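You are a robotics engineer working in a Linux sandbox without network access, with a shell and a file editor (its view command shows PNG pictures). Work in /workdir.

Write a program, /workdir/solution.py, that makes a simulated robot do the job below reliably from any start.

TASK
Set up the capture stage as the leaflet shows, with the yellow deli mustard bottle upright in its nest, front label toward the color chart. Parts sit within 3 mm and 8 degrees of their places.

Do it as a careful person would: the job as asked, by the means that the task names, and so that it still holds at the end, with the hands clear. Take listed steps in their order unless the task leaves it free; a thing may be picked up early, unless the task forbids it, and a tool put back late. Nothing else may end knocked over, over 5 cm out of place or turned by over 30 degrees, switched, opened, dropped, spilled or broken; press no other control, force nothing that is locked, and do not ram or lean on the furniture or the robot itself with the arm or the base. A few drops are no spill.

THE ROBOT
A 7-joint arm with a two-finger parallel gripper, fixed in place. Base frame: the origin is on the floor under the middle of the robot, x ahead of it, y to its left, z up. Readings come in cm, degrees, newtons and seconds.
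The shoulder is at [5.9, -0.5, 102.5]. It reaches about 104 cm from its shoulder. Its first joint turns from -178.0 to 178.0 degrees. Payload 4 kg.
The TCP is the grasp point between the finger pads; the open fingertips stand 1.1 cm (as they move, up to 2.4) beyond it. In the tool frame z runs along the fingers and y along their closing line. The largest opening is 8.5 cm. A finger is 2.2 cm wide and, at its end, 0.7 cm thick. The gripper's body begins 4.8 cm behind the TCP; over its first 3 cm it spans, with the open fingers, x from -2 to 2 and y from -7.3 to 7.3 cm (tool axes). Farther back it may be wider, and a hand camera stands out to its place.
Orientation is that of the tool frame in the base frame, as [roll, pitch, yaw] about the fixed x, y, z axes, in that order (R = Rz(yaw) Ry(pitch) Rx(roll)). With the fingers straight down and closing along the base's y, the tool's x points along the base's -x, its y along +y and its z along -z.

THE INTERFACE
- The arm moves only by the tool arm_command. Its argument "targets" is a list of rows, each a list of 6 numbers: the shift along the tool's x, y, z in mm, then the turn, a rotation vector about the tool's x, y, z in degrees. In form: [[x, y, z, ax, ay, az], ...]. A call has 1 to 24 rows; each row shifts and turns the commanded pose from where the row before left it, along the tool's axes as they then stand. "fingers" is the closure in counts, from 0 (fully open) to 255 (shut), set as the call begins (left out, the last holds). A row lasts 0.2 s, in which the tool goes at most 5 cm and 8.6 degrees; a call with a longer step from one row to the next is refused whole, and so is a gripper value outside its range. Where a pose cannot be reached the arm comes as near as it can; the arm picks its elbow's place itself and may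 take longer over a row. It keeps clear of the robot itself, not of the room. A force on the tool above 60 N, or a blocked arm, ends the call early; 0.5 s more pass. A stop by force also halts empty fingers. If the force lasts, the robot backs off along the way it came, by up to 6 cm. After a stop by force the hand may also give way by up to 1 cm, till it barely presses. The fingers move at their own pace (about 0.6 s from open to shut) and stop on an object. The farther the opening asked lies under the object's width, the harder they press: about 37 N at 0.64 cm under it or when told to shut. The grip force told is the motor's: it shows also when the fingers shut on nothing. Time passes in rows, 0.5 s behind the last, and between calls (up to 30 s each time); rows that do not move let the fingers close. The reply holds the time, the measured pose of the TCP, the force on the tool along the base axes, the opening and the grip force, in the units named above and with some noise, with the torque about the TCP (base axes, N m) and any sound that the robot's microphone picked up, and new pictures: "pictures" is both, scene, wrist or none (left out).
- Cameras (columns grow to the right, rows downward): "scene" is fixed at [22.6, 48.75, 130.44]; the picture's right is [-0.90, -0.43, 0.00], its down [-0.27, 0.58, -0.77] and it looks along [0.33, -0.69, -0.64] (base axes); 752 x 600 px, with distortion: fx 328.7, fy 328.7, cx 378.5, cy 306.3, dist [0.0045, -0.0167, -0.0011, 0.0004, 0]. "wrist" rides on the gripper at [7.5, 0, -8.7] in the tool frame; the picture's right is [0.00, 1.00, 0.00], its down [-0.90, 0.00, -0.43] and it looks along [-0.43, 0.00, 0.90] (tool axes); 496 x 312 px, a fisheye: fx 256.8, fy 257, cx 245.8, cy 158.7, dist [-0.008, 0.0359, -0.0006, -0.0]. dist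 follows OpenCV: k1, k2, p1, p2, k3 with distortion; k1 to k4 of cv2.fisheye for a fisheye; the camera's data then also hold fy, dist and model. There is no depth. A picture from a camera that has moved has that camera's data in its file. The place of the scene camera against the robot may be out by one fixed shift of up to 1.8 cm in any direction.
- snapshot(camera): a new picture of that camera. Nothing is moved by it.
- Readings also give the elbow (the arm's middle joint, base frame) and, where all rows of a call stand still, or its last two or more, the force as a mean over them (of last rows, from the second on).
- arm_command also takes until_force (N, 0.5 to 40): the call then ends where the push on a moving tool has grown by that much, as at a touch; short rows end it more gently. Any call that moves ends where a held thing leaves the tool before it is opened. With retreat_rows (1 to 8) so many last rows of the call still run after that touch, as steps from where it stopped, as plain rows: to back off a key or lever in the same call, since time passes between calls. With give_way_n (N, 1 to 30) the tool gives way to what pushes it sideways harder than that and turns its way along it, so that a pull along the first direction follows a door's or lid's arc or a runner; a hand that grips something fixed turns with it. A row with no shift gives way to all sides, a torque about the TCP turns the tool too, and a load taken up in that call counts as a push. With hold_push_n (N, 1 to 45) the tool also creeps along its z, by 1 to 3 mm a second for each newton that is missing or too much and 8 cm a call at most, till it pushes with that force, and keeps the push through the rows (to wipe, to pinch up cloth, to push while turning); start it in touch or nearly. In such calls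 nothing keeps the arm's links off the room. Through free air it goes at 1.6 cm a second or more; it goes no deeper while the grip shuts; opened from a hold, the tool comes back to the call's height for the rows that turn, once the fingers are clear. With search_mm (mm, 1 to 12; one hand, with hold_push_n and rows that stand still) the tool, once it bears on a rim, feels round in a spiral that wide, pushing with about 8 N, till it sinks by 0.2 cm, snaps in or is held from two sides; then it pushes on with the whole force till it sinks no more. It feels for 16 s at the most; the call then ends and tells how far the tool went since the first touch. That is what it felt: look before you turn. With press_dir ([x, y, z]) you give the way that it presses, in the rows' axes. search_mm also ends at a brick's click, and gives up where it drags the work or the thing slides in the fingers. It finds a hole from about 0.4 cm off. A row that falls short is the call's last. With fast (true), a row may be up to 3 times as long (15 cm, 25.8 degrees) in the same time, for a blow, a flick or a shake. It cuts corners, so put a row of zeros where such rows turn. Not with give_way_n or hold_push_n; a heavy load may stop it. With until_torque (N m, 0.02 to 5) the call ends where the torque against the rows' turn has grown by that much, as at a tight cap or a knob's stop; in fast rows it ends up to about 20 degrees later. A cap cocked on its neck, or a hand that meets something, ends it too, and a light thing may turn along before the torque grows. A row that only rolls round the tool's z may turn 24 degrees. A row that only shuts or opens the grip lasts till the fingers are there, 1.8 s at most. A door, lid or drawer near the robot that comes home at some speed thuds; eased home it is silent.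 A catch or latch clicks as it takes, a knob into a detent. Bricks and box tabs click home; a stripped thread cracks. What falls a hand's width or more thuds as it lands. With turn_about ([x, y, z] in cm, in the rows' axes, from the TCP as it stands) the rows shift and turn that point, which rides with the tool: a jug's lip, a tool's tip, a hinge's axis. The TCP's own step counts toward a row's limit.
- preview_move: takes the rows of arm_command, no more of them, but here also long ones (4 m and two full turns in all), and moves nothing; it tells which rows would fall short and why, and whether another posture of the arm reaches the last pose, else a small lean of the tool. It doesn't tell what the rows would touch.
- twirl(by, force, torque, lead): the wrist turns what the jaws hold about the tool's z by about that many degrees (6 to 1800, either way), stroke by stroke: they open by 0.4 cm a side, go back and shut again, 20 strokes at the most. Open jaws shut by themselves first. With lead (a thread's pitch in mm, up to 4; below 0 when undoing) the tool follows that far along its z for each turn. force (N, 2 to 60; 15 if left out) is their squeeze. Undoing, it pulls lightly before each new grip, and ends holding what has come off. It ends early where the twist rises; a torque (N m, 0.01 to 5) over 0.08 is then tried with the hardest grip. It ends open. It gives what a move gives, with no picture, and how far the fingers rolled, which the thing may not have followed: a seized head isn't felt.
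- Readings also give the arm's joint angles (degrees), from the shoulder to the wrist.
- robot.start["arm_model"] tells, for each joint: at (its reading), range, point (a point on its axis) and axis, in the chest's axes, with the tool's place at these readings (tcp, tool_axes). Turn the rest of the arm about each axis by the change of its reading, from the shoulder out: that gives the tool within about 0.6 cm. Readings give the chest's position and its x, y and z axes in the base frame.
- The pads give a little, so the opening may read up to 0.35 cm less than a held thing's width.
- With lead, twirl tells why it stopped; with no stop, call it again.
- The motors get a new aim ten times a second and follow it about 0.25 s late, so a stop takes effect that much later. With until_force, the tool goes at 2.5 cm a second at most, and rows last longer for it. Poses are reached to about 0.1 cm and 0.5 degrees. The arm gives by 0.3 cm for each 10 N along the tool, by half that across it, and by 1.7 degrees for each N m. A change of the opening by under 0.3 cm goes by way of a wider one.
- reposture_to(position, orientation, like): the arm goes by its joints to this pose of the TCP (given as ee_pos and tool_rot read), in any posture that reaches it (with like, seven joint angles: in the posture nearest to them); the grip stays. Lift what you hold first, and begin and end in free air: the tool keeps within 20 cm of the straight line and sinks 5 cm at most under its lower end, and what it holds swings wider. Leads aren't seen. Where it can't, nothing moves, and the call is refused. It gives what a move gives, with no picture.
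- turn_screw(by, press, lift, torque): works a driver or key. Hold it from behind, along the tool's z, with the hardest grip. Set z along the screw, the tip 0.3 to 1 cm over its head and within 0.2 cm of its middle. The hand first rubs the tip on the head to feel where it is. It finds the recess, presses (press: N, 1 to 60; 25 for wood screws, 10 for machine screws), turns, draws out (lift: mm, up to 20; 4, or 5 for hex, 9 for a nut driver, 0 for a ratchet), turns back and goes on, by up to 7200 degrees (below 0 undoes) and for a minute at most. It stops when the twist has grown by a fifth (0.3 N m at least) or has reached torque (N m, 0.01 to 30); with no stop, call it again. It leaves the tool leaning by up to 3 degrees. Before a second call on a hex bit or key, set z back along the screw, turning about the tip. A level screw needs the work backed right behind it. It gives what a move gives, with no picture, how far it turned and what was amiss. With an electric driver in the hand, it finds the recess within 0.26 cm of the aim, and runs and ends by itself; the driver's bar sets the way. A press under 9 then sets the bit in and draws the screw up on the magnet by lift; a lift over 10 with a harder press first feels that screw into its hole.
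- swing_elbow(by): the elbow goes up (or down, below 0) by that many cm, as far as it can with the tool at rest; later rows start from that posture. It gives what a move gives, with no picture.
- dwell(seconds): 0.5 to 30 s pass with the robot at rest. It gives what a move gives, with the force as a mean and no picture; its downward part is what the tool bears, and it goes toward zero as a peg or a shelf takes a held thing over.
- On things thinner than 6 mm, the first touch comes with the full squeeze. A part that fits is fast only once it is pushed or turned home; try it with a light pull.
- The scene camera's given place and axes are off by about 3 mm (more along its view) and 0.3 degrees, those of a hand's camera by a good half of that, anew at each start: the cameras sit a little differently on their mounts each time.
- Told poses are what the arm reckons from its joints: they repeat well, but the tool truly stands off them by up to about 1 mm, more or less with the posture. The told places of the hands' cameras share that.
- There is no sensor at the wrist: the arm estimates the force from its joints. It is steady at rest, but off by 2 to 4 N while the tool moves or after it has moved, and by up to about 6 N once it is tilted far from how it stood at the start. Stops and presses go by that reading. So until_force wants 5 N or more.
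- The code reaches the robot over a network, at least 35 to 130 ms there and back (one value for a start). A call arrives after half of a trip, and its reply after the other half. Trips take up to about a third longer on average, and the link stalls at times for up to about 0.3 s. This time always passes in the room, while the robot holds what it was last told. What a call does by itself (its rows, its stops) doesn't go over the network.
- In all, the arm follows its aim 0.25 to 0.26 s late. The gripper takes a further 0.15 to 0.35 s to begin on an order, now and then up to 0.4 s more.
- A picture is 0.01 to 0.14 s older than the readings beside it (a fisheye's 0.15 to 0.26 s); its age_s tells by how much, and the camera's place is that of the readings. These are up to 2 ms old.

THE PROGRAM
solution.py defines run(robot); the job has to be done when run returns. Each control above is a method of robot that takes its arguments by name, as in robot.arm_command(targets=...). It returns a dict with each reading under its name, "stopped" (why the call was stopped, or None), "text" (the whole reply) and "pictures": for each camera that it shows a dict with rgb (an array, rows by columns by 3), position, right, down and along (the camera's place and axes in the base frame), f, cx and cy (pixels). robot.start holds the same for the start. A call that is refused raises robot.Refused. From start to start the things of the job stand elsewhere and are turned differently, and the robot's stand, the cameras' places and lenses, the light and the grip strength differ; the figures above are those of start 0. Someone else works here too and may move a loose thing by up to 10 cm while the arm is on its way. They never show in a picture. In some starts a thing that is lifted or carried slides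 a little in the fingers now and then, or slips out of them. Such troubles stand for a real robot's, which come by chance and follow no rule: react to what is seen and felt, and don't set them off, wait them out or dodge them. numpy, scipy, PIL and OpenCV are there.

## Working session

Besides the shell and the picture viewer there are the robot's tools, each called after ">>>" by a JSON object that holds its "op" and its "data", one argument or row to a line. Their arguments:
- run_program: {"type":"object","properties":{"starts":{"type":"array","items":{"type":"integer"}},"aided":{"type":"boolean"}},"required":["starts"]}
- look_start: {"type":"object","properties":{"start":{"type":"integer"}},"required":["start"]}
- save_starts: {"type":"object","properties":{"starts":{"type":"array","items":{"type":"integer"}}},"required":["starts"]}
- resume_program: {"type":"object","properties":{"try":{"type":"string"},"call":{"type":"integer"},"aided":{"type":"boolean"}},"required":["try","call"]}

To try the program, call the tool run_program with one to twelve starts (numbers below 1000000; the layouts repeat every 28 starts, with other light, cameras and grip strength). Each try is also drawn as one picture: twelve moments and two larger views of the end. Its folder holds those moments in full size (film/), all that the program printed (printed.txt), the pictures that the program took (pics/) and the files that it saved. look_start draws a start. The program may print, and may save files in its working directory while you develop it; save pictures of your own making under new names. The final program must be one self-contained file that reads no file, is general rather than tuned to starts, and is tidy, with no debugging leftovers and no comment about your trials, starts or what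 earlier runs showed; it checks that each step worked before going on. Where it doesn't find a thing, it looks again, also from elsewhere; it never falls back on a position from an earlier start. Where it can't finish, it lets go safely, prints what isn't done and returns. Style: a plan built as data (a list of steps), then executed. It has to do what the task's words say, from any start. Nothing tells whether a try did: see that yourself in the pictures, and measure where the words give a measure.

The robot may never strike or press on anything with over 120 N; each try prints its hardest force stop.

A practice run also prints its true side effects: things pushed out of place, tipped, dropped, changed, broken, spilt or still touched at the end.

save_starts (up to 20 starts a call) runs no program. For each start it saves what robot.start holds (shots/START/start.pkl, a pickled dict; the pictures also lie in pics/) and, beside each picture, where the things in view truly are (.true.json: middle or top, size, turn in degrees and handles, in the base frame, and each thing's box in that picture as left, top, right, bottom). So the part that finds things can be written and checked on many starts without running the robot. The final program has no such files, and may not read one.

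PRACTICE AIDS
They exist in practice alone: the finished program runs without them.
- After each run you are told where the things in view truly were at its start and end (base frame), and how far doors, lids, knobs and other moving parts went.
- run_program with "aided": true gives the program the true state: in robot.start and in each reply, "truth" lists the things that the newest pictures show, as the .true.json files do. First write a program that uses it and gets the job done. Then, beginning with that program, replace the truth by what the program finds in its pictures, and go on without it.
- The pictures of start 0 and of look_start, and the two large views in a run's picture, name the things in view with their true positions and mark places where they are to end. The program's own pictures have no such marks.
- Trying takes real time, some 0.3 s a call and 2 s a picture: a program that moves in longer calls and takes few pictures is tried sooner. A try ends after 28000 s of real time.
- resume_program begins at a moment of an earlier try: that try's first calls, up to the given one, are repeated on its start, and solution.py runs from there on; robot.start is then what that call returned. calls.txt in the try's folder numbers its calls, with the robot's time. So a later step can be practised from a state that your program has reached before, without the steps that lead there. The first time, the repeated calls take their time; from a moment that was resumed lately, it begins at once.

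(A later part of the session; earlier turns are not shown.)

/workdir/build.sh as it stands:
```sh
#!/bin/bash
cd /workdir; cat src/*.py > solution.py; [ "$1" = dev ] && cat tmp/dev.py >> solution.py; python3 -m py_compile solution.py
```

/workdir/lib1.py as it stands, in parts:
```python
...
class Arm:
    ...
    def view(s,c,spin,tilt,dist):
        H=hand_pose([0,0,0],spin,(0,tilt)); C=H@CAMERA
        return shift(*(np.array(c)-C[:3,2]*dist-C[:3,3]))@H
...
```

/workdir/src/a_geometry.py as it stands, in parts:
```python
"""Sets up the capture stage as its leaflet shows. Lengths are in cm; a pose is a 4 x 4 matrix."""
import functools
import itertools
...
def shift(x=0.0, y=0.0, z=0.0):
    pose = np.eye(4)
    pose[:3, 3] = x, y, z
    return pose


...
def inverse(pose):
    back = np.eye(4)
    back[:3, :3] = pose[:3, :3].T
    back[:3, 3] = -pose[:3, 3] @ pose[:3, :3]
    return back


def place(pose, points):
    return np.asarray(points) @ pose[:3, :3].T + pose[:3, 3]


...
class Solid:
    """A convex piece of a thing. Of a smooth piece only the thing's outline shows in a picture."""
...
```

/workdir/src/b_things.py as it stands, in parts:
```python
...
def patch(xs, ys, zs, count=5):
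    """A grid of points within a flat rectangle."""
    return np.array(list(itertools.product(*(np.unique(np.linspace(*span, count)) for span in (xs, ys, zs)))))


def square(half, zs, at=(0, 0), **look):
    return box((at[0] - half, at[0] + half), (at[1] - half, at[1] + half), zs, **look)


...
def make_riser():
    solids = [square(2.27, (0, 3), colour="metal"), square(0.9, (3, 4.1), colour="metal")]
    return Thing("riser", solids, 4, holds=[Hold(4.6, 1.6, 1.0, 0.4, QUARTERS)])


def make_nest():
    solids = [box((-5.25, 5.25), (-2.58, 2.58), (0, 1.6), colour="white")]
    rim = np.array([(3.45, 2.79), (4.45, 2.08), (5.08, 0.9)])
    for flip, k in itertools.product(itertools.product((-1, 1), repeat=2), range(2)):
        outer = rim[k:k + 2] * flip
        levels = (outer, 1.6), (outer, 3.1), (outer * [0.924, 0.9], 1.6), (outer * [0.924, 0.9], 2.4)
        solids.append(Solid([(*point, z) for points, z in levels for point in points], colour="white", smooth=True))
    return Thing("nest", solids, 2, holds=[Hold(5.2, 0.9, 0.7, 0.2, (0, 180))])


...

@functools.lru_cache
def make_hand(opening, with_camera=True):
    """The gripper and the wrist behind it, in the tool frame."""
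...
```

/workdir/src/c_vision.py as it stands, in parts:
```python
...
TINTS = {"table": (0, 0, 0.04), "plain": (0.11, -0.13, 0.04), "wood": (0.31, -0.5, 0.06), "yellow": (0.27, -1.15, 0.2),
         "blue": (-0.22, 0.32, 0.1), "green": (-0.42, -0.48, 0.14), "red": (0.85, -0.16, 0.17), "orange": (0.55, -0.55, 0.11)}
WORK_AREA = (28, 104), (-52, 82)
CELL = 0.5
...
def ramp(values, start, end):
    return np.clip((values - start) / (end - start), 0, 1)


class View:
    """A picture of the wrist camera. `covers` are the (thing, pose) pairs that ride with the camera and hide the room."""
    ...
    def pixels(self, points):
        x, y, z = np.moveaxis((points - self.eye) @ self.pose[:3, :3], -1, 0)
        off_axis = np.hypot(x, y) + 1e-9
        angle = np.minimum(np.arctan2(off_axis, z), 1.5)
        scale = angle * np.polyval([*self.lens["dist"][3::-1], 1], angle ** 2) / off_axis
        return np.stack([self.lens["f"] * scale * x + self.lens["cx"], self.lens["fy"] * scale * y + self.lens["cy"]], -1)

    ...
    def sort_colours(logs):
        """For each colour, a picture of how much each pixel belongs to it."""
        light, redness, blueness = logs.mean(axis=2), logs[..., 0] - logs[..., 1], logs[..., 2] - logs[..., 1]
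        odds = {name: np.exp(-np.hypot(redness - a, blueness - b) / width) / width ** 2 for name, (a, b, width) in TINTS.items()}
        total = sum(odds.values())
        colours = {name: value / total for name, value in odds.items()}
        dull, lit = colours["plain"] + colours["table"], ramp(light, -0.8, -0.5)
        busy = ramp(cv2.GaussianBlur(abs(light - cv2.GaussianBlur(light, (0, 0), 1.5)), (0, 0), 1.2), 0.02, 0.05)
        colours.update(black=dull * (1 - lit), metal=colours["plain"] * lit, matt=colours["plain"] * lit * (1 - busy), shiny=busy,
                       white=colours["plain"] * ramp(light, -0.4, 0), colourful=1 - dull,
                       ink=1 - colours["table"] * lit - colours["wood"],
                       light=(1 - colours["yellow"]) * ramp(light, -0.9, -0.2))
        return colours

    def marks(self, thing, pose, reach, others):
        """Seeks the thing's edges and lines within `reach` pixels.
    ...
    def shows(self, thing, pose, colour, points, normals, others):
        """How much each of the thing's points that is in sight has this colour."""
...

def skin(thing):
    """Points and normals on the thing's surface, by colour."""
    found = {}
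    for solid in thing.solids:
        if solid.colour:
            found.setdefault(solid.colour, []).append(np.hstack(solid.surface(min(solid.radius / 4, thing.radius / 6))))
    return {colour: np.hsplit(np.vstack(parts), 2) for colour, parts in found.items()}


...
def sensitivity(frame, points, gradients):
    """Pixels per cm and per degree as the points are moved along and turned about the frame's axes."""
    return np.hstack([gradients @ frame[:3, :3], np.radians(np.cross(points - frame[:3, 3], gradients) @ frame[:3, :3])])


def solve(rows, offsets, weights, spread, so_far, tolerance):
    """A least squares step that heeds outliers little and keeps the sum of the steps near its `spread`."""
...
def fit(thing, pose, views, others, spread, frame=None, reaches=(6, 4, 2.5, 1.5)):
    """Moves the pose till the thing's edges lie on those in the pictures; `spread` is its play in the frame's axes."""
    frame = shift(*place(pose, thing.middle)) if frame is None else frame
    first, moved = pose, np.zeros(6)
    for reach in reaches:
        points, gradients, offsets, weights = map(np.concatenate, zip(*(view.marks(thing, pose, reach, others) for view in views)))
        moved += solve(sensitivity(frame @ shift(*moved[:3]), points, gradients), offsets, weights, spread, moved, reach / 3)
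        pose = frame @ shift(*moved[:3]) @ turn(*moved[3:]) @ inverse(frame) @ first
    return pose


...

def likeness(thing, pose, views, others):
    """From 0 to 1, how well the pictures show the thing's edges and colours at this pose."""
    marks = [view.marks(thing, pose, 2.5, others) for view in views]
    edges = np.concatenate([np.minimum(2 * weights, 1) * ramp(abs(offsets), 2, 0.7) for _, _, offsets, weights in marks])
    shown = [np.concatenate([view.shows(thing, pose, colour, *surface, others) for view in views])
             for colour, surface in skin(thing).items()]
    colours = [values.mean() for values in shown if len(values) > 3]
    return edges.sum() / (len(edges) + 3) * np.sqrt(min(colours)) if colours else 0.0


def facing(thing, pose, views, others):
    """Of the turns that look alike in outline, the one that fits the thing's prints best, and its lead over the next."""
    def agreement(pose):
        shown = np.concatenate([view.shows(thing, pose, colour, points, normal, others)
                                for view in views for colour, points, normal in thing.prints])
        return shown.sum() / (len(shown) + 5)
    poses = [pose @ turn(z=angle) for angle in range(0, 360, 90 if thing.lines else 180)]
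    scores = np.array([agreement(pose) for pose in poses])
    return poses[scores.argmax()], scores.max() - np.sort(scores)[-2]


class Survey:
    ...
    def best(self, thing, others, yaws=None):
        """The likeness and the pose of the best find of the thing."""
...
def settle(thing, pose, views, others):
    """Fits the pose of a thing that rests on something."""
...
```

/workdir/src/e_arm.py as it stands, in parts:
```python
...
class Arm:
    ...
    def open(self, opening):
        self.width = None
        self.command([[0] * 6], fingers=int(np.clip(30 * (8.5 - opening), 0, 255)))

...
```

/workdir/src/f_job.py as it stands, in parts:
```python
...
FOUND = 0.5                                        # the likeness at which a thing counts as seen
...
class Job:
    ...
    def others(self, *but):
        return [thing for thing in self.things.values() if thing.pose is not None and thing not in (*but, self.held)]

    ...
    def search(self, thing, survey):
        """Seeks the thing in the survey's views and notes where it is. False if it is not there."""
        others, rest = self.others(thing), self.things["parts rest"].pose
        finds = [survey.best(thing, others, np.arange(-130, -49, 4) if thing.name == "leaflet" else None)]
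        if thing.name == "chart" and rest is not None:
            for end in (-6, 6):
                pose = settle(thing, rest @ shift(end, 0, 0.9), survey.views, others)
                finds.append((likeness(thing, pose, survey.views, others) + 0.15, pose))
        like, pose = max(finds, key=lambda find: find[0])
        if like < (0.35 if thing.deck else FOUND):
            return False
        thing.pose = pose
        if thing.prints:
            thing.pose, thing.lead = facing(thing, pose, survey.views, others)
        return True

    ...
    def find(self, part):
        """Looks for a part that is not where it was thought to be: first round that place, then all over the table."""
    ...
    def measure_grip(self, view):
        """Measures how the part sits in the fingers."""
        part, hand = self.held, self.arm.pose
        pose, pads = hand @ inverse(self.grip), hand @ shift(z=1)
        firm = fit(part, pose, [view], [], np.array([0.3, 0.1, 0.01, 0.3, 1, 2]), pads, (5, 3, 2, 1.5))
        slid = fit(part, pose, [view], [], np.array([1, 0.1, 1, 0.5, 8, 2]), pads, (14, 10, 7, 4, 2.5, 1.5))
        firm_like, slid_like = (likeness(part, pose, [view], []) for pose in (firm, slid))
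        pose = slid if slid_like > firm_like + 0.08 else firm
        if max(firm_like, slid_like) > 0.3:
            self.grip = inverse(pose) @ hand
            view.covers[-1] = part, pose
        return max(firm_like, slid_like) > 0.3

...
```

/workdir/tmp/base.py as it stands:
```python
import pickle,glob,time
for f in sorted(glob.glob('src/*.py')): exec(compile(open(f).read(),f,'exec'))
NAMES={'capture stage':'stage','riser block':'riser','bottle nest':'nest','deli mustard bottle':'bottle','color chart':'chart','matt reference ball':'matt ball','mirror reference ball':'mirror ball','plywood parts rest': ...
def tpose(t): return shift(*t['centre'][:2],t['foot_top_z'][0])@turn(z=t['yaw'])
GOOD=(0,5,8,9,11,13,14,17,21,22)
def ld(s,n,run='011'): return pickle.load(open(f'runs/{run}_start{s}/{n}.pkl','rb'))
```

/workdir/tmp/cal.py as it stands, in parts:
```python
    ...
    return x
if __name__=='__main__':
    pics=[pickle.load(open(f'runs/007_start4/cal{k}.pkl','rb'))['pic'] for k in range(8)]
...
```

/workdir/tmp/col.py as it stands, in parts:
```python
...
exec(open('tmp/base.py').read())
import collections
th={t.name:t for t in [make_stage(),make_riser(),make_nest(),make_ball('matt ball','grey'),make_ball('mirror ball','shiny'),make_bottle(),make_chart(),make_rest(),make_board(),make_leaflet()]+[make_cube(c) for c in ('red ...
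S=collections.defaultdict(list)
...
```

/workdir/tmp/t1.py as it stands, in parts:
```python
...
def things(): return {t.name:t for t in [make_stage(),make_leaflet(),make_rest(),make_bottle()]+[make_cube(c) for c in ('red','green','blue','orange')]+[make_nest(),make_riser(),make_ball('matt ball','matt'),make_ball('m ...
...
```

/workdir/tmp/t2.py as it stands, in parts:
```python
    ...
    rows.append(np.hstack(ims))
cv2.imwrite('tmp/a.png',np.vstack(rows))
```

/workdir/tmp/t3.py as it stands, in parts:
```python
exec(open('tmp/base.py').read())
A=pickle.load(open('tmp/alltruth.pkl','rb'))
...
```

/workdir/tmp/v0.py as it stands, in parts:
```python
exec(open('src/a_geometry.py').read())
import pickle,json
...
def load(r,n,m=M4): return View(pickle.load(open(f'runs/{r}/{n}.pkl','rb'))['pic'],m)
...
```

```bash
cd /workdir && cut -c1-170 runs/012_start0/log.txt | head -105; tail -5 runs/012_start0/log.txt | cut -c1-170
```

```text
[2 8s] straighten [13.6, -1.8, -9.9, 110.5, 8.8, 44.5, -18.7]
[3 9s] look 1 [ 46.03  14.01 107.04] J [ 14  -2 -10 110   9  44 -19] op 8.51
[3 9s] search stage True [59.91 11.34 74.  ] like 0.92 lead 0.57
[6 14s] look 2 [ 43.76  43.28 106.94] J [ 44  22 -18  81  25  59 -46] op 8.51
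[8 17s] look 3 [ 53.85  31.33 107.04] J [ 37  14  -7 102  40  33 -56] op 8.51
[10 21s] look 4 [ 53.82  -8.65 107.03] J [  4   0  18 118 -19  22  25] op 8.51
[12 24s] look 5 [ 43.85 -20.63 107.03] J [ -7   0  29 107 -13  50  30] op 8.51
[14 28s] look 6 [ 43.95  11.33 106.94] J [ 13  -4  -7 112   7  49 -17] op 8.51
[14 28s] search stage True [59.92 11.35 74.  ] like 0.82 lead 0.61
[14 28s] search leaflet True [83.26  8.26 74.  ] like 0.83 lead 0.00
[14 28s] search marker board True [69.27 38.23 74.  ] like 0.56 lead 0.00
[14 28s] search parts rest True [ 63.36 -12.97  74.  ] like 0.80 lead 0.00
[14 28s] search bottle True [67.26 32.99 74.4 ] like 0.84 lead 0.54
[14 28s] search chart True [51.25 10.63 75.4 ] like 0.63 lead 0.00
[14 28s] search red cube True [47.83 33.35 74.  ] like 0.84 lead 0.00
[14 28s] search green cube True [49.69 47.48 74.  ] like 0.88 lead 0.00
[14 28s] search blue cube True [48.02 40.28 74.  ] like 0.82 lead 0.00
[14 28s] search orange cube True [51.91 27.9  74.  ] like 0.66 lead 0.00
[14 28s] search nest True [47.45 -7.44 74.  ] like 0.79 lead 0.00
[14 28s] search riser True [ 47.74 -22.35  74.  ] like 0.75 lead 0.00
[14 28s] search matt ball True [ 80.83 -17.61  74.  ] like 0.77 lead 0.00
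[14 28s] search mirror ball True [44.75 14.62 74.  ] like 0.66 lead 0.00
[17 41s] look 7 [55.98 10.6  97.02] J [ 4 32 -7 78 -1 71 96] op 8.51
[21 50s] look 8 [55.99 10.65 96.92] J [ 39  35  42  79 -19  74 -82] op 8.51
[21 50s] mount [ 0.21 -0.01  0.01] [0.06 0.13 0.09] stage [60.01 11.02 74.  ] -87.71468281045328
[21 50s] MOVE riser True cost 0.1 w 4.6 spin -52->2 lean [-0.  0.]->[-0. -0.] [ 47.75 -22.65  74.  ] -> [59.51 11.   75.4 ]
[25 58s] look 9 [ 47.77 -22.6   81.81] J [-11  40  27  99 -24  47  -2] op 6.21
[25 58s] confirm riser True [ 47.67 -22.76  74.  ] like 0.66 err [-0.03  0.04  0.05] yaw 0.5 tilt 0.0/0
[27 61s]   feel True [-0.03  0.02  0.04] [0.   0.   0.05] F [-0.3, -0.8, 0.6]
[28 63s]   feel True [-0.    0.04  0.02] [0.   0.   0.05] F [-1.1, -1.5, -0.3]
[30 65s]   closed 4.61 36.9
[32 68s] look 10 [ 47.71 -22.74  79.23] J [-13  42  25 100 -25  44  -1] op 4.61
[32 68s]   grip True like 0.76 in tool [-0.17  0.02  0.91] err [-0.21  0.19 -0.18] yaw 0.0 tilt 1.9/0
[36 74s] look 11 [59.65 10.97 80.52] J [ 19  48  14  81 -13  55   2] op 4.61
[36 74s]   grip True like 0.79 in tool [-0.09 -0.02  1.17] err [-0.19 -0.01 -0.15] yaw 0.0 tilt 4.4/3
[36 74s]   stage [59.95 11.01 74.01] -87.72
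[38 76s] look 12 [59.45 10.95 80.88] J [ 20  45  14  86 -14  48   2] op 4.61
[38 76s]   grip True like 0.73 in tool [-0.11 -0.03  1.17] err [-0.22 -0.02 -0.19] yaw 0.7 tilt 0.6/1
[38 76s]   stage [59.93 11.   73.98] -87.75
[40 79s]   feel True [0.09 0.   0.04] [-0.2  -0.14 -0.04] F [-2.1, -0.3, -1.6]
[41 81s]   feel True [-0.07  0.01  0.16] [ 0.19  0.07 -0.02] F [-3.3, -0.7, 2.4]
[45 86s] look 13 [59.38 10.94 83.44] J [ 20  43  15  86 -13  51   1] op 5.44
[45 86s] SITS riser True [0.13 0.34] like 0.63 err [-0.17 -0.02  0.03] yaw 0.3 tilt 0.0/0
[45 86s] MOVE nest True cost 2.5 w 5.2 spin 50->92 lean [ 0. -0.]->[ 0. -0.] [47.48 -7.76 74.  ] -> [59.43 10.98 78.38]
[50 93s] look 14 [47.51 -7.83 81.28] J [ -8  34   4 110  -3  37  64] op 6.85
[50 93s] confirm nest True [47.49 -7.88 74.  ] like 0.65 err [-0.01  0.02  0.05] yaw 0.3 tilt 0.0/0
[52 96s]   feel True [-0.01 -0.   -0.08] [ 0.03 -0.28  0.03] F [0.6, 0.5, 1.8]
[53 98s]   feel True [-0.01  0.01  0.02] [ 0.51 -0.17  0.03] F [-0.1, 0.8, 1.1]
[55 101s]   closed 5.18 37.5
[57 103s] look 15 [47.46 -7.91 78.74] J [-10  37   2 110  -3  33  64] op 5.18
[57 103s]   grip True like 0.35 in tool [-0.   -0.03  0.75] err [-0.07  0.01 -0.01] yaw 0.3 tilt 0.8/0
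[61 109s] look 16 [59.44 10.97 82.82] J [ 6 45 -8 82  6 54 77] op 5.18
[61 109s]   grip True like 0.40 in tool [0.02 0.02 0.76] err [ 0.06 -0.   -0.04] yaw 0.2 tilt 0.2/1
[61 109s]   stage [60.06 10.95 73.98] -87.73
[63 111s]   feel True [-0.03  0.05  0.04] [ 0.01 -0.   -0.07] F [0.5, -1.0, 0.9]
[64 114s]   feel True [0.05 0.01 0.14] [-0.09 -0.11 -0.07] F [-1.3, -0.7, 5.0]
[68 119s] look 17 [59.56 10.9  85.5 ] J [ 6 43 -8 80  6 57 77] op 6.05
[68 119s] SITS nest True [0.06 0.05] like 0.68 err [-0.04 -0.07  0.03] yaw 0.3 tilt 0.0/0
[68 119s] MOVE matt ball True cost 1.1 w 3.8 spin -15->17 lean [ 0. 18.]->[-0. 18.] [ 80.9  -17.98  74.  ] -> [67.75 19.06 75.38]
[73 128s] look 18 [ 80.7  -17.92  87.71] J [ -8  60  16  42 -15  61   5] op 5.44
[73 128s] confirm matt ball True [ 80.84 -18.01  74.  ] like 0.65 err [-0.06 -0.01  0.02] yaw 0.0 tilt 0.0/0
[75 131s]   feel True [ 0.07  0.03 -0.01] [-0.09  0.02  0.07] F [-0.7, -0.6, 0.5]
[76 132s]   feel True [-0.06  0.07 -0.02] [ 0.16 -0.15 -0.24] F [0.3, 0.4, -0.8]
[78 134s]   closed 3.78 36.6
[80 137s] look 19 [ 80.57 -17.95  85.18] J [ -8  61  15  45 -16  57   5] op 3.78
[80 137s]   grip False like 0.09 in tool [-0.89  0.05  3.71] err [-0.15  0.03 -0.02] yaw 0.0 tilt 0.0/0
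[84 144s] look 20 [67.41 18.98 86.79] J [ 23  42  10  81 -11  39   8] op 3.78
[84 144s]   grip True like 0.57 in tool [-0.82  0.04  3.71] err [-0.03 -0.05  0.1 ] yaw 0.0 tilt 0.8/1
[84 144s]   stage [59.95 10.97 73.97] -87.64
[86 146s]   feel True [-0.   -0.04  0.  ] [ 0.13  0.06 -0.21] F [-1.2, 0.3, 0.7]
[87 149s]   feel True [ 0.02 -0.01  0.25] [ 0.13  0.06 -0.21] F [-2.2, 0.4, 3.8]
[91 154s] look 21 [67.2  18.99 88.92] J [ 23  41  11  80 -11  42   6] op 4.64
[91 154s] SITS matt ball True [0.03 0.  ] like 0.69 err [-0.08 -0.   -0.01] yaw 0.0 tilt 0.0/0
[91 154s] MOVE mirror ball True cost 0.0 w 3.8 spin 135->122 lean [-0. -0.]->[0. 0.] [44.81 14.23 74.  ] -> [68.26  3.51 75.37]
[96 163s] look 22 [44.84 14.21 87.79] J [  4  28 -23 106  14  48 101] op 5.44
[96 163s] confirm mirror ball True [44.84 14.26 74.  ] like 0.68 err [0.04 0.06 0.02] yaw 0.0 tilt 0.0/0
[98 166s]   feel True [ 0.01  0.03 -0.03] [0.28 0.28 0.2 ] F [-0.7, -0.7, 1.0]
[99 167s]   feel True [-0.03 -0.04  0.  ] [-0.14  0.   -0.3 ] F [-1.4, -1.4, 0.7]
[101 170s]   closed 3.78 36.4
[103 172s] look 23 [44.79 14.26 85.23] J [  5  31 -22 108  16  44  99] op 3.78
[103 172s]   grip True like 0.82 in tool [-0.06  0.06  3.82] err [0.08 0.05 0.01] yaw 0.0 tilt 0.3/0
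[107 179s] look 24 [68.2   3.52 86.83] J [ -4  52 -16  59  13  70 111] op 3.78
[107 179s]   grip True like 0.68 in tool [0.05 0.03 3.82] err [0.02 0.09 0.01] yaw 0.0 tilt 0.5/0
[107 179s]   stage [60.05 10.99 73.96] -87.67
[109 181s]   feel True [ 0.06 -0.01  0.04] [-0.08  0.31 -0.37] F [-1.3, -1.5, -0.2]
[110 184s]   feel True [0.04 0.06 0.22] [-0.2   0.12 -0.07] F [-1.4, -0.6, 3.4]
[114 189s] look 25 [68.32  3.55 88.96] J [ -3  51 -16  57  14  73 111] op 4.64
[114 189s] SITS mirror ball True [0.03 0.  ] like 0.54 err [-0.04  0.02 -0.02] yaw 0.0 tilt 0.0/0
[114 189s] MOVE orange cube True cost 9.0 w 4.2 spin 126->47 lean [-0. -0.]->[ 0. -0.] [52.03 27.59 74.  ] -> [61.73 18.87 75.36]
[118 196s] look 26 [52.04 27.63 81.9 ] J [ 21  46 -18  84  16  52  83] op 5.82
[118 196s] confirm orange cube False [52.03 27.59 74.  ] like 0.27 err [-0.07 -0.01 -0.  ] yaw 0.7 tilt 0.0/0
[121 200s] look 27 [53.29 25.46 97.37] J [  9  38 -24  71   2  74  91] op 5.82
[121 200s] confirm orange cube True [52.02 27.59 74.  ] like 0.74 err [-0.08 -0.01  0.  ] yaw 0.5 tilt 0.0/0
[121 200s] MOVE orange cube True cost 9.0 w 4.2 spin 125->47 lean [-0. -0.]->[ 0. -0.] [52.02 27.59 74.  ] -> [61.73 18.87 75.36]
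[125 206s] look 28 [52.02 27.68 81.94] J [ 21  46 -17  84  15  52  83] op 5.82
[125 206s] confirm orange cube False [52.02 27.59 74.  ] like 0.26 err [-0.08 -0.01  0.  ] yaw 0.5 tilt 0.0/0
[128 210s] look 29 [53.28 25.41 97.35] J [  8  38 -25  72   3  74  91] op 5.82
[128 210s] confirm orange cube True [52.02 27.58 74.  ] like 0.81 err [-0.08 -0.02  0.  ] yaw 0.7 tilt 0.0/0
[128 210s] MOVE orange cube True cost 9.0 w 4.2 spin 126->47 lean [-0. -0.]->[ 0. -0.] [52.02 27.58 74.  ] -> [61.73 18.87 75.36]
[132 216s] look 30 [52.08 27.62 81.96] J [ 21  46 -17  84  15  52  83] op 5.82
[132 216s] confirm orange cube False [52.02 27.58 74.  ] like 0.27 err [-0.08 -0.02  0.  ] yaw 0.7 tilt 0.0/0
[135 220s] look 31 [53.33 25.4  97.24] J [  8  38 -25  71   3  74  91] op 5.82
[135 220s] confirm orange cube True [52.03 27.58 74.  ] like 0.78 err [-0.07 -0.02  0.  ] yaw 0.6 tilt 0.0/0
[135 220s] MOVE orange cube True cost 9.0 w 4.2 spin 126->47 lean [ 0. -0.]->[ 0. -0.] [52.03 27.58 74.  ] -> [61.73 18.87 75.36]
[139 226s] look 32 [52.07 27.55 81.99] J [ 21  46 -17  85  15  52  83] op 5.82
[167 266s] look 40 [52.04 27.61 81.95] J [ 21  46 -16  84  15  52  83] op 5.82
[167 266s] confirm orange cube False [52.04 27.56 74.  ] like 0.29 err [-0.06 -0.04  0.  ] yaw 0.3 tilt 0.0/0
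[170 270s] look 41 [53.24 25.39 97.23] J [  8  38 -24  71   3  74  92] op 5.82
[170 270s] confirm orange cube True [52.03 27.55 74.  ] like 0.81 err [-0.07 -0.05  0.  ] yaw 0.7 tilt 0.0/0
[171 272s] END cpu 25
```

```bash
cd /workdir && cat > tmp/ov.py <<'E'
exec(open('tmp/base.py').read())
import sys
class R: start=None
def loadv(run,n):
    d=pickle.load(open(f'runs/{run}/v{n}.pkl','rb')); J=Job(R); 
    for k,p in d['poses'].items(): J.things[k].pose=p
    cov=[(make_hand(round(d['opening'],1),False),d['pose'])]
    if d['held']: J.held=J.things[d['held']]; J.held.pose=d['pose']@inverse(d['grip']); cov.append((J.held,J.held.pose))
    return d,J,View(d['pic'],d['mount'],cov,d['table'])
if __name__=='__main__':
    ims=[]
    for a in sys.argv[2:]:
        n,name=(a+':').split(':')[:2]; d,J,v=loadv(sys.argv[1],n)
        im=v.lens['rgb'][:,:,::-1].copy()
        if not name: ims.append(cv2.copyMakeBorder(cv2.resize(im,(400,252)),74,74,0,0,0)); cv2.putText(ims[-1],a,(5,20),0,.6,(0,255,255),1); continue
        t=[x for k,x in J.things.items() if k.startswith(name)][0]; oth=J.others(t)
        P,G,off,w=v.marks(t,t.pose,2.5,oth); uv=v.pixels(P); al=v.pixels(place(t.pose,t.corners)); c=(al.min(0)+al.max(0))/2; size=max(np.ptp(al,axis=0).max()*1.3,110); sc=400/size
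        M=np.array([[sc,0,200-c[0]*sc],[0,sc,200-c[1]*sc]]); im=cv2.warpAffine(im,M,(400,400),flags=cv2.INTER_CUBIC)
        for p,o,ww in zip((uv-c)*sc+200,off,w): cv2.circle(im,tuple(p.round().astype(int)),1,(0,200,0) if ww>.25 and abs(o)<1.3 else (0,0,255),-1)
        e=np.mean(np.minimum(2*w,1)*ramp(abs(off),2,.7)); cols={k:np.mean(v.shows(t,t.pose,k,*s,oth)).round(2) for k,s in skin(t).items()}
        cv2.putText(im,f'{a} e{e:.2f} '+' '.join(f'{k} {x:.2f}' for k,x in cols.items()),(5,20),0,.5,(0,255,255),1); ims.append(im)
    cols=min(4,len(ims))
    while len(ims)%cols: ims.append(ims[0]*0)
    cv2.imwrite('tmp/a.png',np.vstack([np.hstack(ims[i:i+cols]) for i in range(0,len(ims),cols)]))
E
python3 tmp/ov.py 012_start0 26:orange 15:nest 16:nest 19:matt 9:riser 10:riser 11:riser 12:riser 2>&1 | grep -v Warn
```

```text
  return _methods._mean(a, axis=axis, dtype=dtype,
  ret = ret.dtype.type(ret / rcount)
```

View /workdir/tmp/a.png

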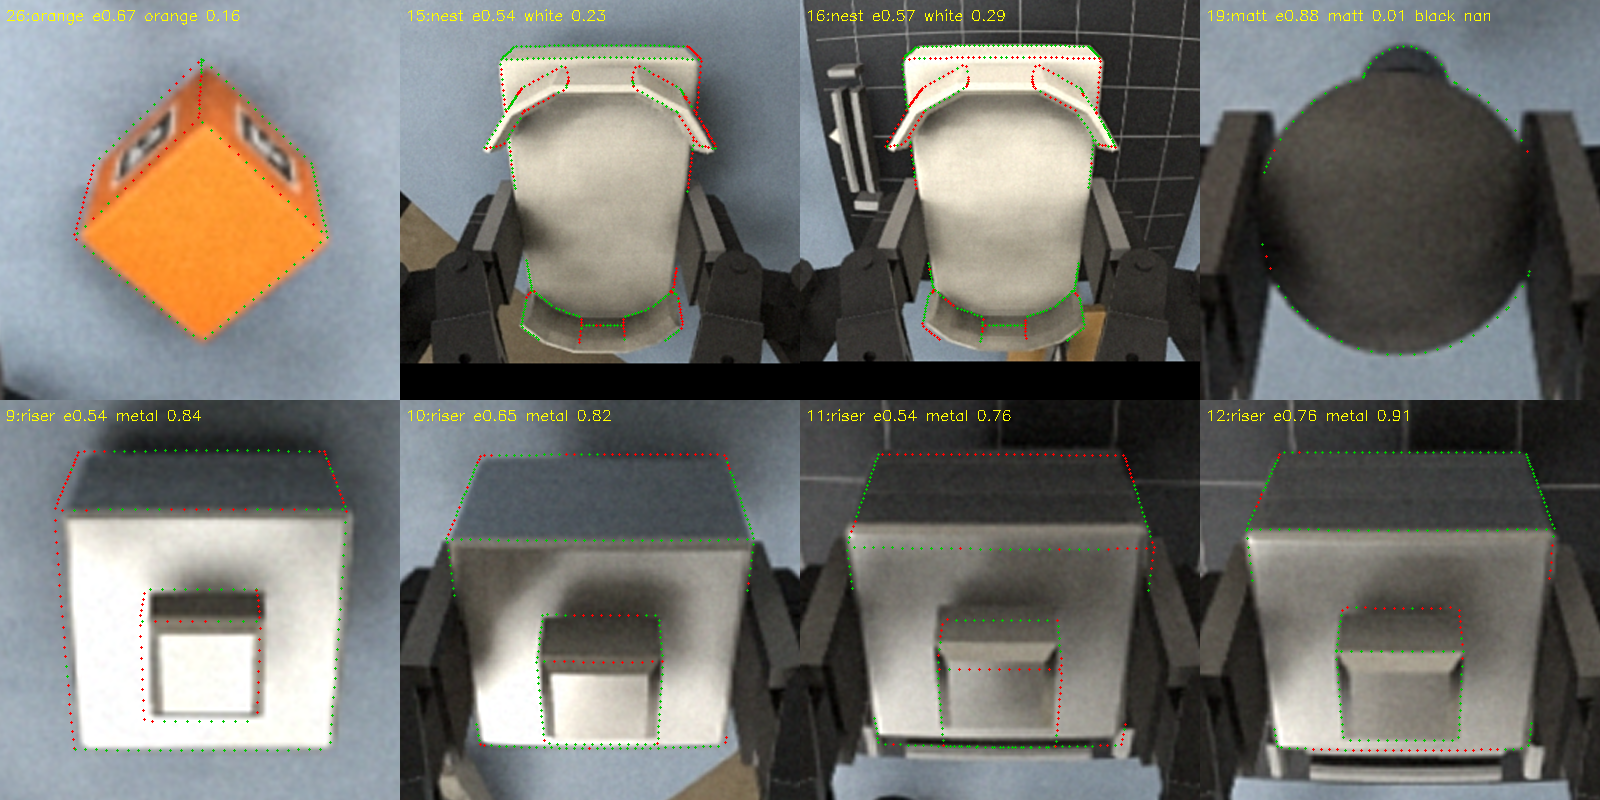

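```bash
cd /workdir && python3 - <<'E'
s=open('src/c_vision.py').read()
a=s.index("TINTS = "); b=s.index("WORK_AREA =")
s=s[:a]+'''TINTS = [("table", 0, 0, 0.04), ("plain", 0.11, -0.13, 0.04), ("wood", 0.31, -0.5, 0.06),
         ("yellow", 0.22, -0.9, 0.15), ("yellow", 0.3, -1.45, 0.2), ("orange", 0.55, -0.55, 0.11), ("orange", 0.7, -1.1, 0.18),
         ("red", 0.85, -0.16, 0.17), ("red", 1.4, -0.2, 0.25), ("green", -0.42, -0.48, 0.14), ("green", -0.9, -0.8, 0.25),
         ("blue", -0.22, 0.32, 0.1), ("blue", -0.6, 0.55, 0.2)]
'''+s[b:]
a=s.index("        odds = {name"); b=s.index("        return colours\n")
s=s[:a]+'''        odds = collections.defaultdict(float)
        for name, a, b, width in TINTS:
            odds[name] += np.exp(-np.hypot(redness - a, blueness - b) / width) / width ** 2
        total = sum(odds.values())
        colours = {name: value / total for name, value in odds.items()}
        plain, table, lit = colours["plain"], colours["table"], ramp(light, -0.8, -0.5)
        busy = ramp(cv2.GaussianBlur(abs(light - cv2.GaussianBlur(light, (0, 0), 1.5)), (0, 0), 1.2), 0.02, 0.05)
        colours.update(black=(plain + table) * (1 - lit), metal=plain * ramp(light, -1.0, -0.6), shiny=busy,
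                       matt=plain * ramp(light, -1.2, -0.7) * (1 - busy), white=plain * ramp(light, -0.7, -0.1),
                       colourful=1 - plain - table, ink=1 - table * lit - colours["wood"],
                       light=(1 - colours["yellow"]) * ramp(light, -0.9, -0.2))
'''+s[b:]
s=s.replace("""        moved += solve(sensitivity(frame @ shift(*moved[:3]), points, gradients), offsets, weights, spread, moved, reach / 3)
""","""        weights = weights * 30 * len(views) / (weights.sum() + 30 * len(views))    # neighbouring points err alike
        moved += solve(sensitivity(frame @ shift(*moved[:3]), points, gradients), offsets, weights, spread, moved, reach / 3)
""")
a=s.index("def likeness("); b=s.index("def facing(")
s=s[:a]+'''def edge_likeness(thing, pose, views, others):
    """From 0 to 1, how well the pictures show the thing's edges at this pose."""
    marks = [view.marks(thing, pose, 2.5, others) for view in views]
    edges = np.concatenate([np.minimum(2 * weights, 1) * ramp(abs(offsets), 2, 0.7) for _, _, offsets, weights in marks])
    return edges.sum() / (len(edges) + 3)


def likeness(thing, pose, views, others):
    """From 0 to 1, how well the pictures show the thing's edges and colours at this pose."""
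    shown = [np.concatenate([view.shows(thing, pose, colour, *surface, others) for view in views])
             for colour, surface in skin(thing).items()]
    colours = [values.mean() for values in shown if len(values) > 3]
    return edge_likeness(thing, pose, views, others) * np.sqrt(max(min(colours, default=0), 0))


'''+s[b:]
s=s.replace("def skin(thing):","@functools.lru_cache\ndef skin(thing):")
open('src/c_vision.py','w').write(s)
s=open('src/a_geometry.py').read()
s=s.replace("import functools","import collections\nimport functools")
open('src/a_geometry.py','w').write(s)
s=open('src/b_things.py').read()
s=s.replace('''    solids = [square(2.27, (0, 3), colour="metal"), square(0.9, (3, 4.1), colour="metal")]
''','''    def block(*levels):
        return Solid(np.vstack([patch((-half, half), (-half, half), (z, z), 2) for half, z in levels]), colour="metal")
    solids = [block((2.3, 0.05), (2.3, 2.9), (2.2, 3)), block((0.9, 3), (0.9, 3.98), (0.73, 4.15))]
''')
a=s.index("    rim = np.array("); b=s.index("        levels = (outer")
s=s[:a]+'''    rim = np.array([(3.45, 2.79), (4.45, 2.08), (5.08, 0.9), (5.08, -0.9), (4.45, -2.08), (3.45, -2.79)])
    for end, k in itertools.product((-1, 1), range(len(rim) - 1)):
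        outer = rim[k:k + 2] * end
'''+s[b:]
open('src/b_things.py','w').write(s)
s=open('src/f_job.py').read()
s=s.replace("firm_like, slid_like = (likeness(","firm_like, slid_like = (edge_likeness(")
a=s.index("        others, rest = self.others(thing)"); b=s.index("        thing.pose = pose\n        if thing.prints")
s=s[:a]+'''        others, rest, like = self.others(thing), self.things["parts rest"].pose, 0
        if thing.name == "chart" and rest is not None:
            poses = [settle(thing, rest @ shift(end, 0, 0.9), survey.views, others) for end in (-6, 6)]
            like, pose = max(((likeness(thing, pose, survey.views, others), pose) for pose in poses), key=lambda find: find[0])
        if like < 0.35:
            like, pose = survey.best(thing, others, np.arange(-130, -49, 4) if thing.name == "leaflet" else None)
            if like < (0.35 if thing.deck else FOUND):
                return False
'''+s[b:]
open('src/f_job.py','w').write(s)
E
./build.sh dev
```

```text
(no output)
```

>>> {"op": "run_program", "data": {
  "starts": [0],
  "aided": true
}}

```text
start 0: the program ran to its end; ended at 623 s after 389 calls; force stops 0; side effects: none; picture: runs/013_start0/film.png
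truly, at the start (base frame, cm): capture stage middle [60.0, 11.0, 75.6], turned -88.0 degrees; riser block middle [47.7, -22.8, 76.0], turned 38.0 degrees; bottle nest middle [47.5, -7.9, 75.5], turned -130.0 degrees; deli mustard bottle middle [67.5, 32.7, 83.7], turned -144.0 degrees; red marker cube middle [48.0, 33.0, 75.5], turned 170.0 degrees; green marker cube middle [49.8, 47.1, 75.5], turned 83.0 degrees; blue marker cube middle [48.2, 39.9, 75.5], turned -145.0 degrees; orange marker cube middle [52.1, 27.6, 75.5], turned 80.0 degrees; matt reference ball middle [80.9, -18.0, 78.9], turned 122.0 degrees; mirror reference ball middle [44.8, 14.2, 78.9], turned -104.0 degrees; color chart middle [63.7, -7.4, 77.4], turned -92.0 degrees; plywood parts rest middle [63.5, -13.4, 75.0], turned -92.0 degrees
truly, at the end (base frame, cm): capture stage middle [60.0, 11.0, 75.6], turned -88.0 degrees; riser block middle [59.6, 11.0, 77.4], turned 93.0 degrees; bottle nest middle [59.5, 11.1, 79.9], turned -87.0 degrees; deli mustard bottle middle [59.5, 11.2, 89.3], turned -88.0 degrees; red marker cube middle [52.0, 18.5, 76.9], turned -178.0 degrees; green marker cube middle [52.6, 2.9, 76.9], turned 2.0 degrees; blue marker cube middle [62.4, 3.2, 76.9], turned 93.0 degrees; orange marker cube middle [61.7, 18.8, 76.9], turned 2.0 degrees; matt reference ball middle [67.7, 19.1, 80.3], turned 154.0 degrees; mirror reference ball middle [68.4, 3.5, 80.3], turned -118.0 degrees; color chart middle [52.2, 10.7, 77.9], turned -88.0 degrees; plywood parts rest middle [63.5, -13.4, 75.0], turned -92.0 degrees
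bottle: it does not go into its place
bottle: it slipped in the fingers
```

```bash
cd /workdir && L=$(ls -d runs/*_start0 | tail -1); echo $L; grep -v -e "look" -e "stage \[" $L/log.txt | cut -c1-150 | grep -e chart -e riser -e grip -e EXC -e STOP -e cube -e bottle -e END -e closed | tail -62
```

```text
runs/013_start0
[197 319s] confirm red cube True [47.96 32.98 74.  ] like 0.87 err [-0.04 -0.02 -0.  ] yaw -0.0 tilt 0.0/0
[202 326s]   closed 3.01 36.6
[204 328s]   grip True like 0.88 in tool [-0.25 -0.01  1.73] err [-0.09 -0.32 -0.18] yaw -0.0 tilt 1.6/0
[208 334s]   grip True like 0.89 in tool [-0.22 -0.01  1.73] err [-0.   -0.22 -0.14] yaw 0.4 tilt 0.5/1
[215 343s] SITS red cube True [0.21 0.22] like 0.89 err [-0.04 -0.22 -0.01] yaw 0.3 tilt 0.0/0
[215 343s] MOVE bottle True cost 0.7 w 3.66 spin 36->92 lean [-0. 10.]->[ 0. 10.] [67.43 32.73 74.4 ] -> [59.57 10.78 79.99]
[220 350s] confirm bottle True [67.48 32.81 74.4 ] like 0.70 err [-0.02  0.11  0.  ] yaw -3.1 tilt 0.0/0
[225 357s]   closed 3.68 36.5
[227 360s]   grip True like 0.88 in tool [-1.01 -0.05  7.67] err [0.04 0.07 0.35] yaw -2.3 tilt 0.1/0
[231 366s]   grip True like 0.92 in tool [-0.92  0.    7.67] err [-0.02  0.13  0.38] yaw -0.5 tilt 0.3/0
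[234 372s] STOP stopped in row 11: the force on the tool changed by as much as was asked; the commanded pose now lies on the row's line, as far along 
[236 374s]   grip True like 0.92 in tool [-0.93  0.03  7.67] err [-0.05  0.14  0.35] yaw -0.5 tilt 0.2/0
[241 382s]   grip True like 0.92 in tool [-0.92  0.01  7.67] err [-0.04  0.17  0.33] yaw -0.3 tilt 0.2/0
[243 384s]   grip True like 0.92 in tool [-0.91  0.02  7.67] err [-0.    0.22  0.38] yaw -0.7 tilt 0.3/0
[246 389s] STOP stopped in row 10: the force on the tool changed by as much as was asked; the commanded pose now lies on the row's line, as far along 
[248 391s]   grip True like 0.92 in tool [-0.86  0.02  7.68] err [-0.05  0.2   0.37] yaw -0.7 tilt 0.3/0
[251 396s] STOP stopped in row 10: the force on the tool changed by as much as was asked; the commanded pose now lies on the row's line, as far along 
[253 399s]   grip True like 0.90 in tool [-0.89  0.02  7.68] err [-0.01  0.14  0.36] yaw -0.5 tilt 0.1/0
[256 404s] STOP stopped in row 10: the force on the tool changed by as much as was asked; the commanded pose now lies on the row's line, as far along 
[258 407s]   grip True like 0.92 in tool [-0.91  0.02  7.68] err [-0.02  0.12  0.35] yaw 0.1 tilt 0.2/0
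[261 412s] STOP stopped in row 11: the force on the tool changed by as much as was asked; the commanded pose now lies on the row's line, as far along 
[263 414s]   grip True like 0.92 in tool [-0.89  0.02  7.68] err [0.02 0.17 0.37] yaw -0.4 tilt 0.0/0
[266 420s] STOP stopped in row 10: the force on the tool changed by as much as was asked; the commanded pose now lies on the row's line, as far along 
[268 422s]   grip True like 0.91 in tool [-0.85  0.03  7.68] err [-0.02  0.22  0.38] yaw 0.4 tilt 0.6/1
[271 427s] STOP stopped in row 10: the force on the tool changed by as much as was asked; the commanded pose now lies on the row's line, as far along 
[273 430s]   grip True like 0.91 in tool [-0.79  0.05  7.69] err [0.05 0.2  0.36] yaw 0.6 tilt 0.7/1
[275 432s]   grip True like 0.91 in tool [-0.79  0.06  7.69] err [0.02 0.14 0.39] yaw 0.3 tilt 0.1/0
[278 437s] STOP stopped in row 10: the force on the tool changed by as much as was asked; the commanded pose now lies on the row's line, as far along 
[280 439s]   grip True like 0.92 in tool [-0.8   0.05  7.69] err [0.01 0.15 0.41] yaw 0.5 tilt 0.1/0
[283 445s] STOP stopped in row 11: the force on the tool changed by as much as was asked; the commanded pose now lies on the row's line, as far along 
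[285 447s]   grip True like 0.92 in tool [-0.84  0.03  7.69] err [0.02 0.15 0.37] yaw 0.8 tilt 0.6/1
[288 452s] STOP stopped in row 10: the force on the tool changed by as much as was asked; the commanded pose now lies on the row's line, as far along 
[290 455s]   grip True like 0.92 in tool [-0.83  0.03  7.69] err [-0.    0.18  0.39] yaw 0.2 tilt 0.2/0
[292 457s]   grip True like 0.92 in tool [-0.79  0.05  7.69] err [0.08 0.16 0.33] yaw 0.6 tilt 0.2/0
[295 462s] STOP stopped in row 10: the force on the tool changed by as much as was asked; the commanded pose now lies on the row's line, as far along 
[297 465s]   grip True like 0.92 in tool [-0.73  0.04  7.7 ] err [0.04 0.18 0.36] yaw 0.1 tilt 0.4/1
[300 470s] STOP stopped in row 10: the force on the tool changed by as much as was asked; the commanded pose now lies on the row's line, as far along 
[302 472s]   grip True like 0.91 in tool [-0.63  0.02  7.71] err [0.02 0.21 0.38] yaw 0.6 tilt 1.0/1
[305 477s] STOP stopped in row 10: the force on the tool changed by as much as was asked; the commanded pose now lies on the row's line, as far along 
[311 492s]   grip True like 0.89 in tool [-0.58  0.1   7.72] err [-0.13  0.04  0.38] yaw -0.3 tilt 1.0/1
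[313 495s] STOP stopped in row 7: the force on the tool changed by as much as was asked; the commanded pose now lies on the row's line, as far along a
[317 499s] confirm bottle True [ 45.95 -38.    74.  ] like 0.70 err [-0.15  0.1   0.  ] yaw 1.4 tilt 0.0/0
[319 507s] MOVE bottle True cost 0.4 w 3.66 spin 1->-88 lean [ 0. -0.]->[-0.  0.] [ 45.95 -38.    74.  ] -> [59.51 10.98 79.98]
[323 514s] confirm bottle True [ 46.28 -38.03  74.  ] like 0.70 err [0.18 0.07 0.  ] yaw -2.1 tilt 0.0/0
[328 521s]   closed 3.68 36.7
[328 524s] EXC in command Slipped('it slipped in the fingers') t: 523.5 | ee_pos: [46.31, -38.12, 94.4] | tool_rot: [179.9, -0.2, -2.5] | wrist_force:
[334 532s] confirm bottle True [ 46.08 -38.08  74.  ] like 0.85 err [-0.02  0.02  0.  ] yaw -0.6 tilt 0.0/0
[337 538s] confirm bottle True [ 46.12 -37.9   74.  ] like 0.74 err [0.02 0.2  0.  ] yaw -3.0 tilt 0.0/0
[337 538s] MOVE bottle True cost 0.4 w 3.66 spin -2->-88 lean [0. 0.]->[-0.  0.] [ 46.12 -37.9   74.  ] -> [59.51 10.98 79.98]
[341 544s] confirm bottle True [ 46.3  -38.12  74.  ] like 0.68 err [ 0.2  -0.02  0.  ] yaw 0.9 tilt 0.0/0
[346 551s]   closed 3.68 36.4
[348 554s]   grip True like 0.84 in tool [-0.07 -0.04  7.69] err [0.11 0.03 0.33] yaw 0.4 tilt 0.7/0
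[352 561s]   grip True like 0.75 in tool [-0.1   0.06  7.69] err [-0.04 -0.12  0.32] yaw -0.2 tilt 0.2/1
[359 572s] SITS bottle True [0.11 2.08] like 0.68 err [-0.02 -0.21 -0.02] yaw 0.3 tilt 0.0/0
[363 579s] confirm chart True [63.63 -7.41 74.9 ] like 0.73 err [-0.07 -0.01 -0.  ] yaw 180.0 tilt 0.0/0
[363 579s] MOVE chart True cost 5.0 w 6.4 spin 178->-178 lean [ -0. -10.]->[  0. -10.] [63.63 -7.41 74.9 ] -> [52.19 10.7  75.38]
[367 584s] confirm chart True [63.72 -7.37 74.9 ] like 0.63 err [ 0.02  0.03 -0.  ] yaw -0.1 tilt 0.0/0
[372 591s]   closed 6.4 36.7
[374 594s]   grip True like 0.85 in tool [-0.32  0.03  1.53] err [ 0.06  0.02 -0.02] yaw 0.6 tilt 0.8/0
[380 611s]   grip True like 0.87 in tool [-0.37  0.05  1.53] err [0.13 0.03 0.  ] yaw 0.2 tilt 0.1/1
[387 621s] SITS chart True [0.02 0.53] like 0.66 err [ 0.13  0.04 -0.02] yaw 0.1 tilt 0.0/0
[388 623s] END cpu 24
```

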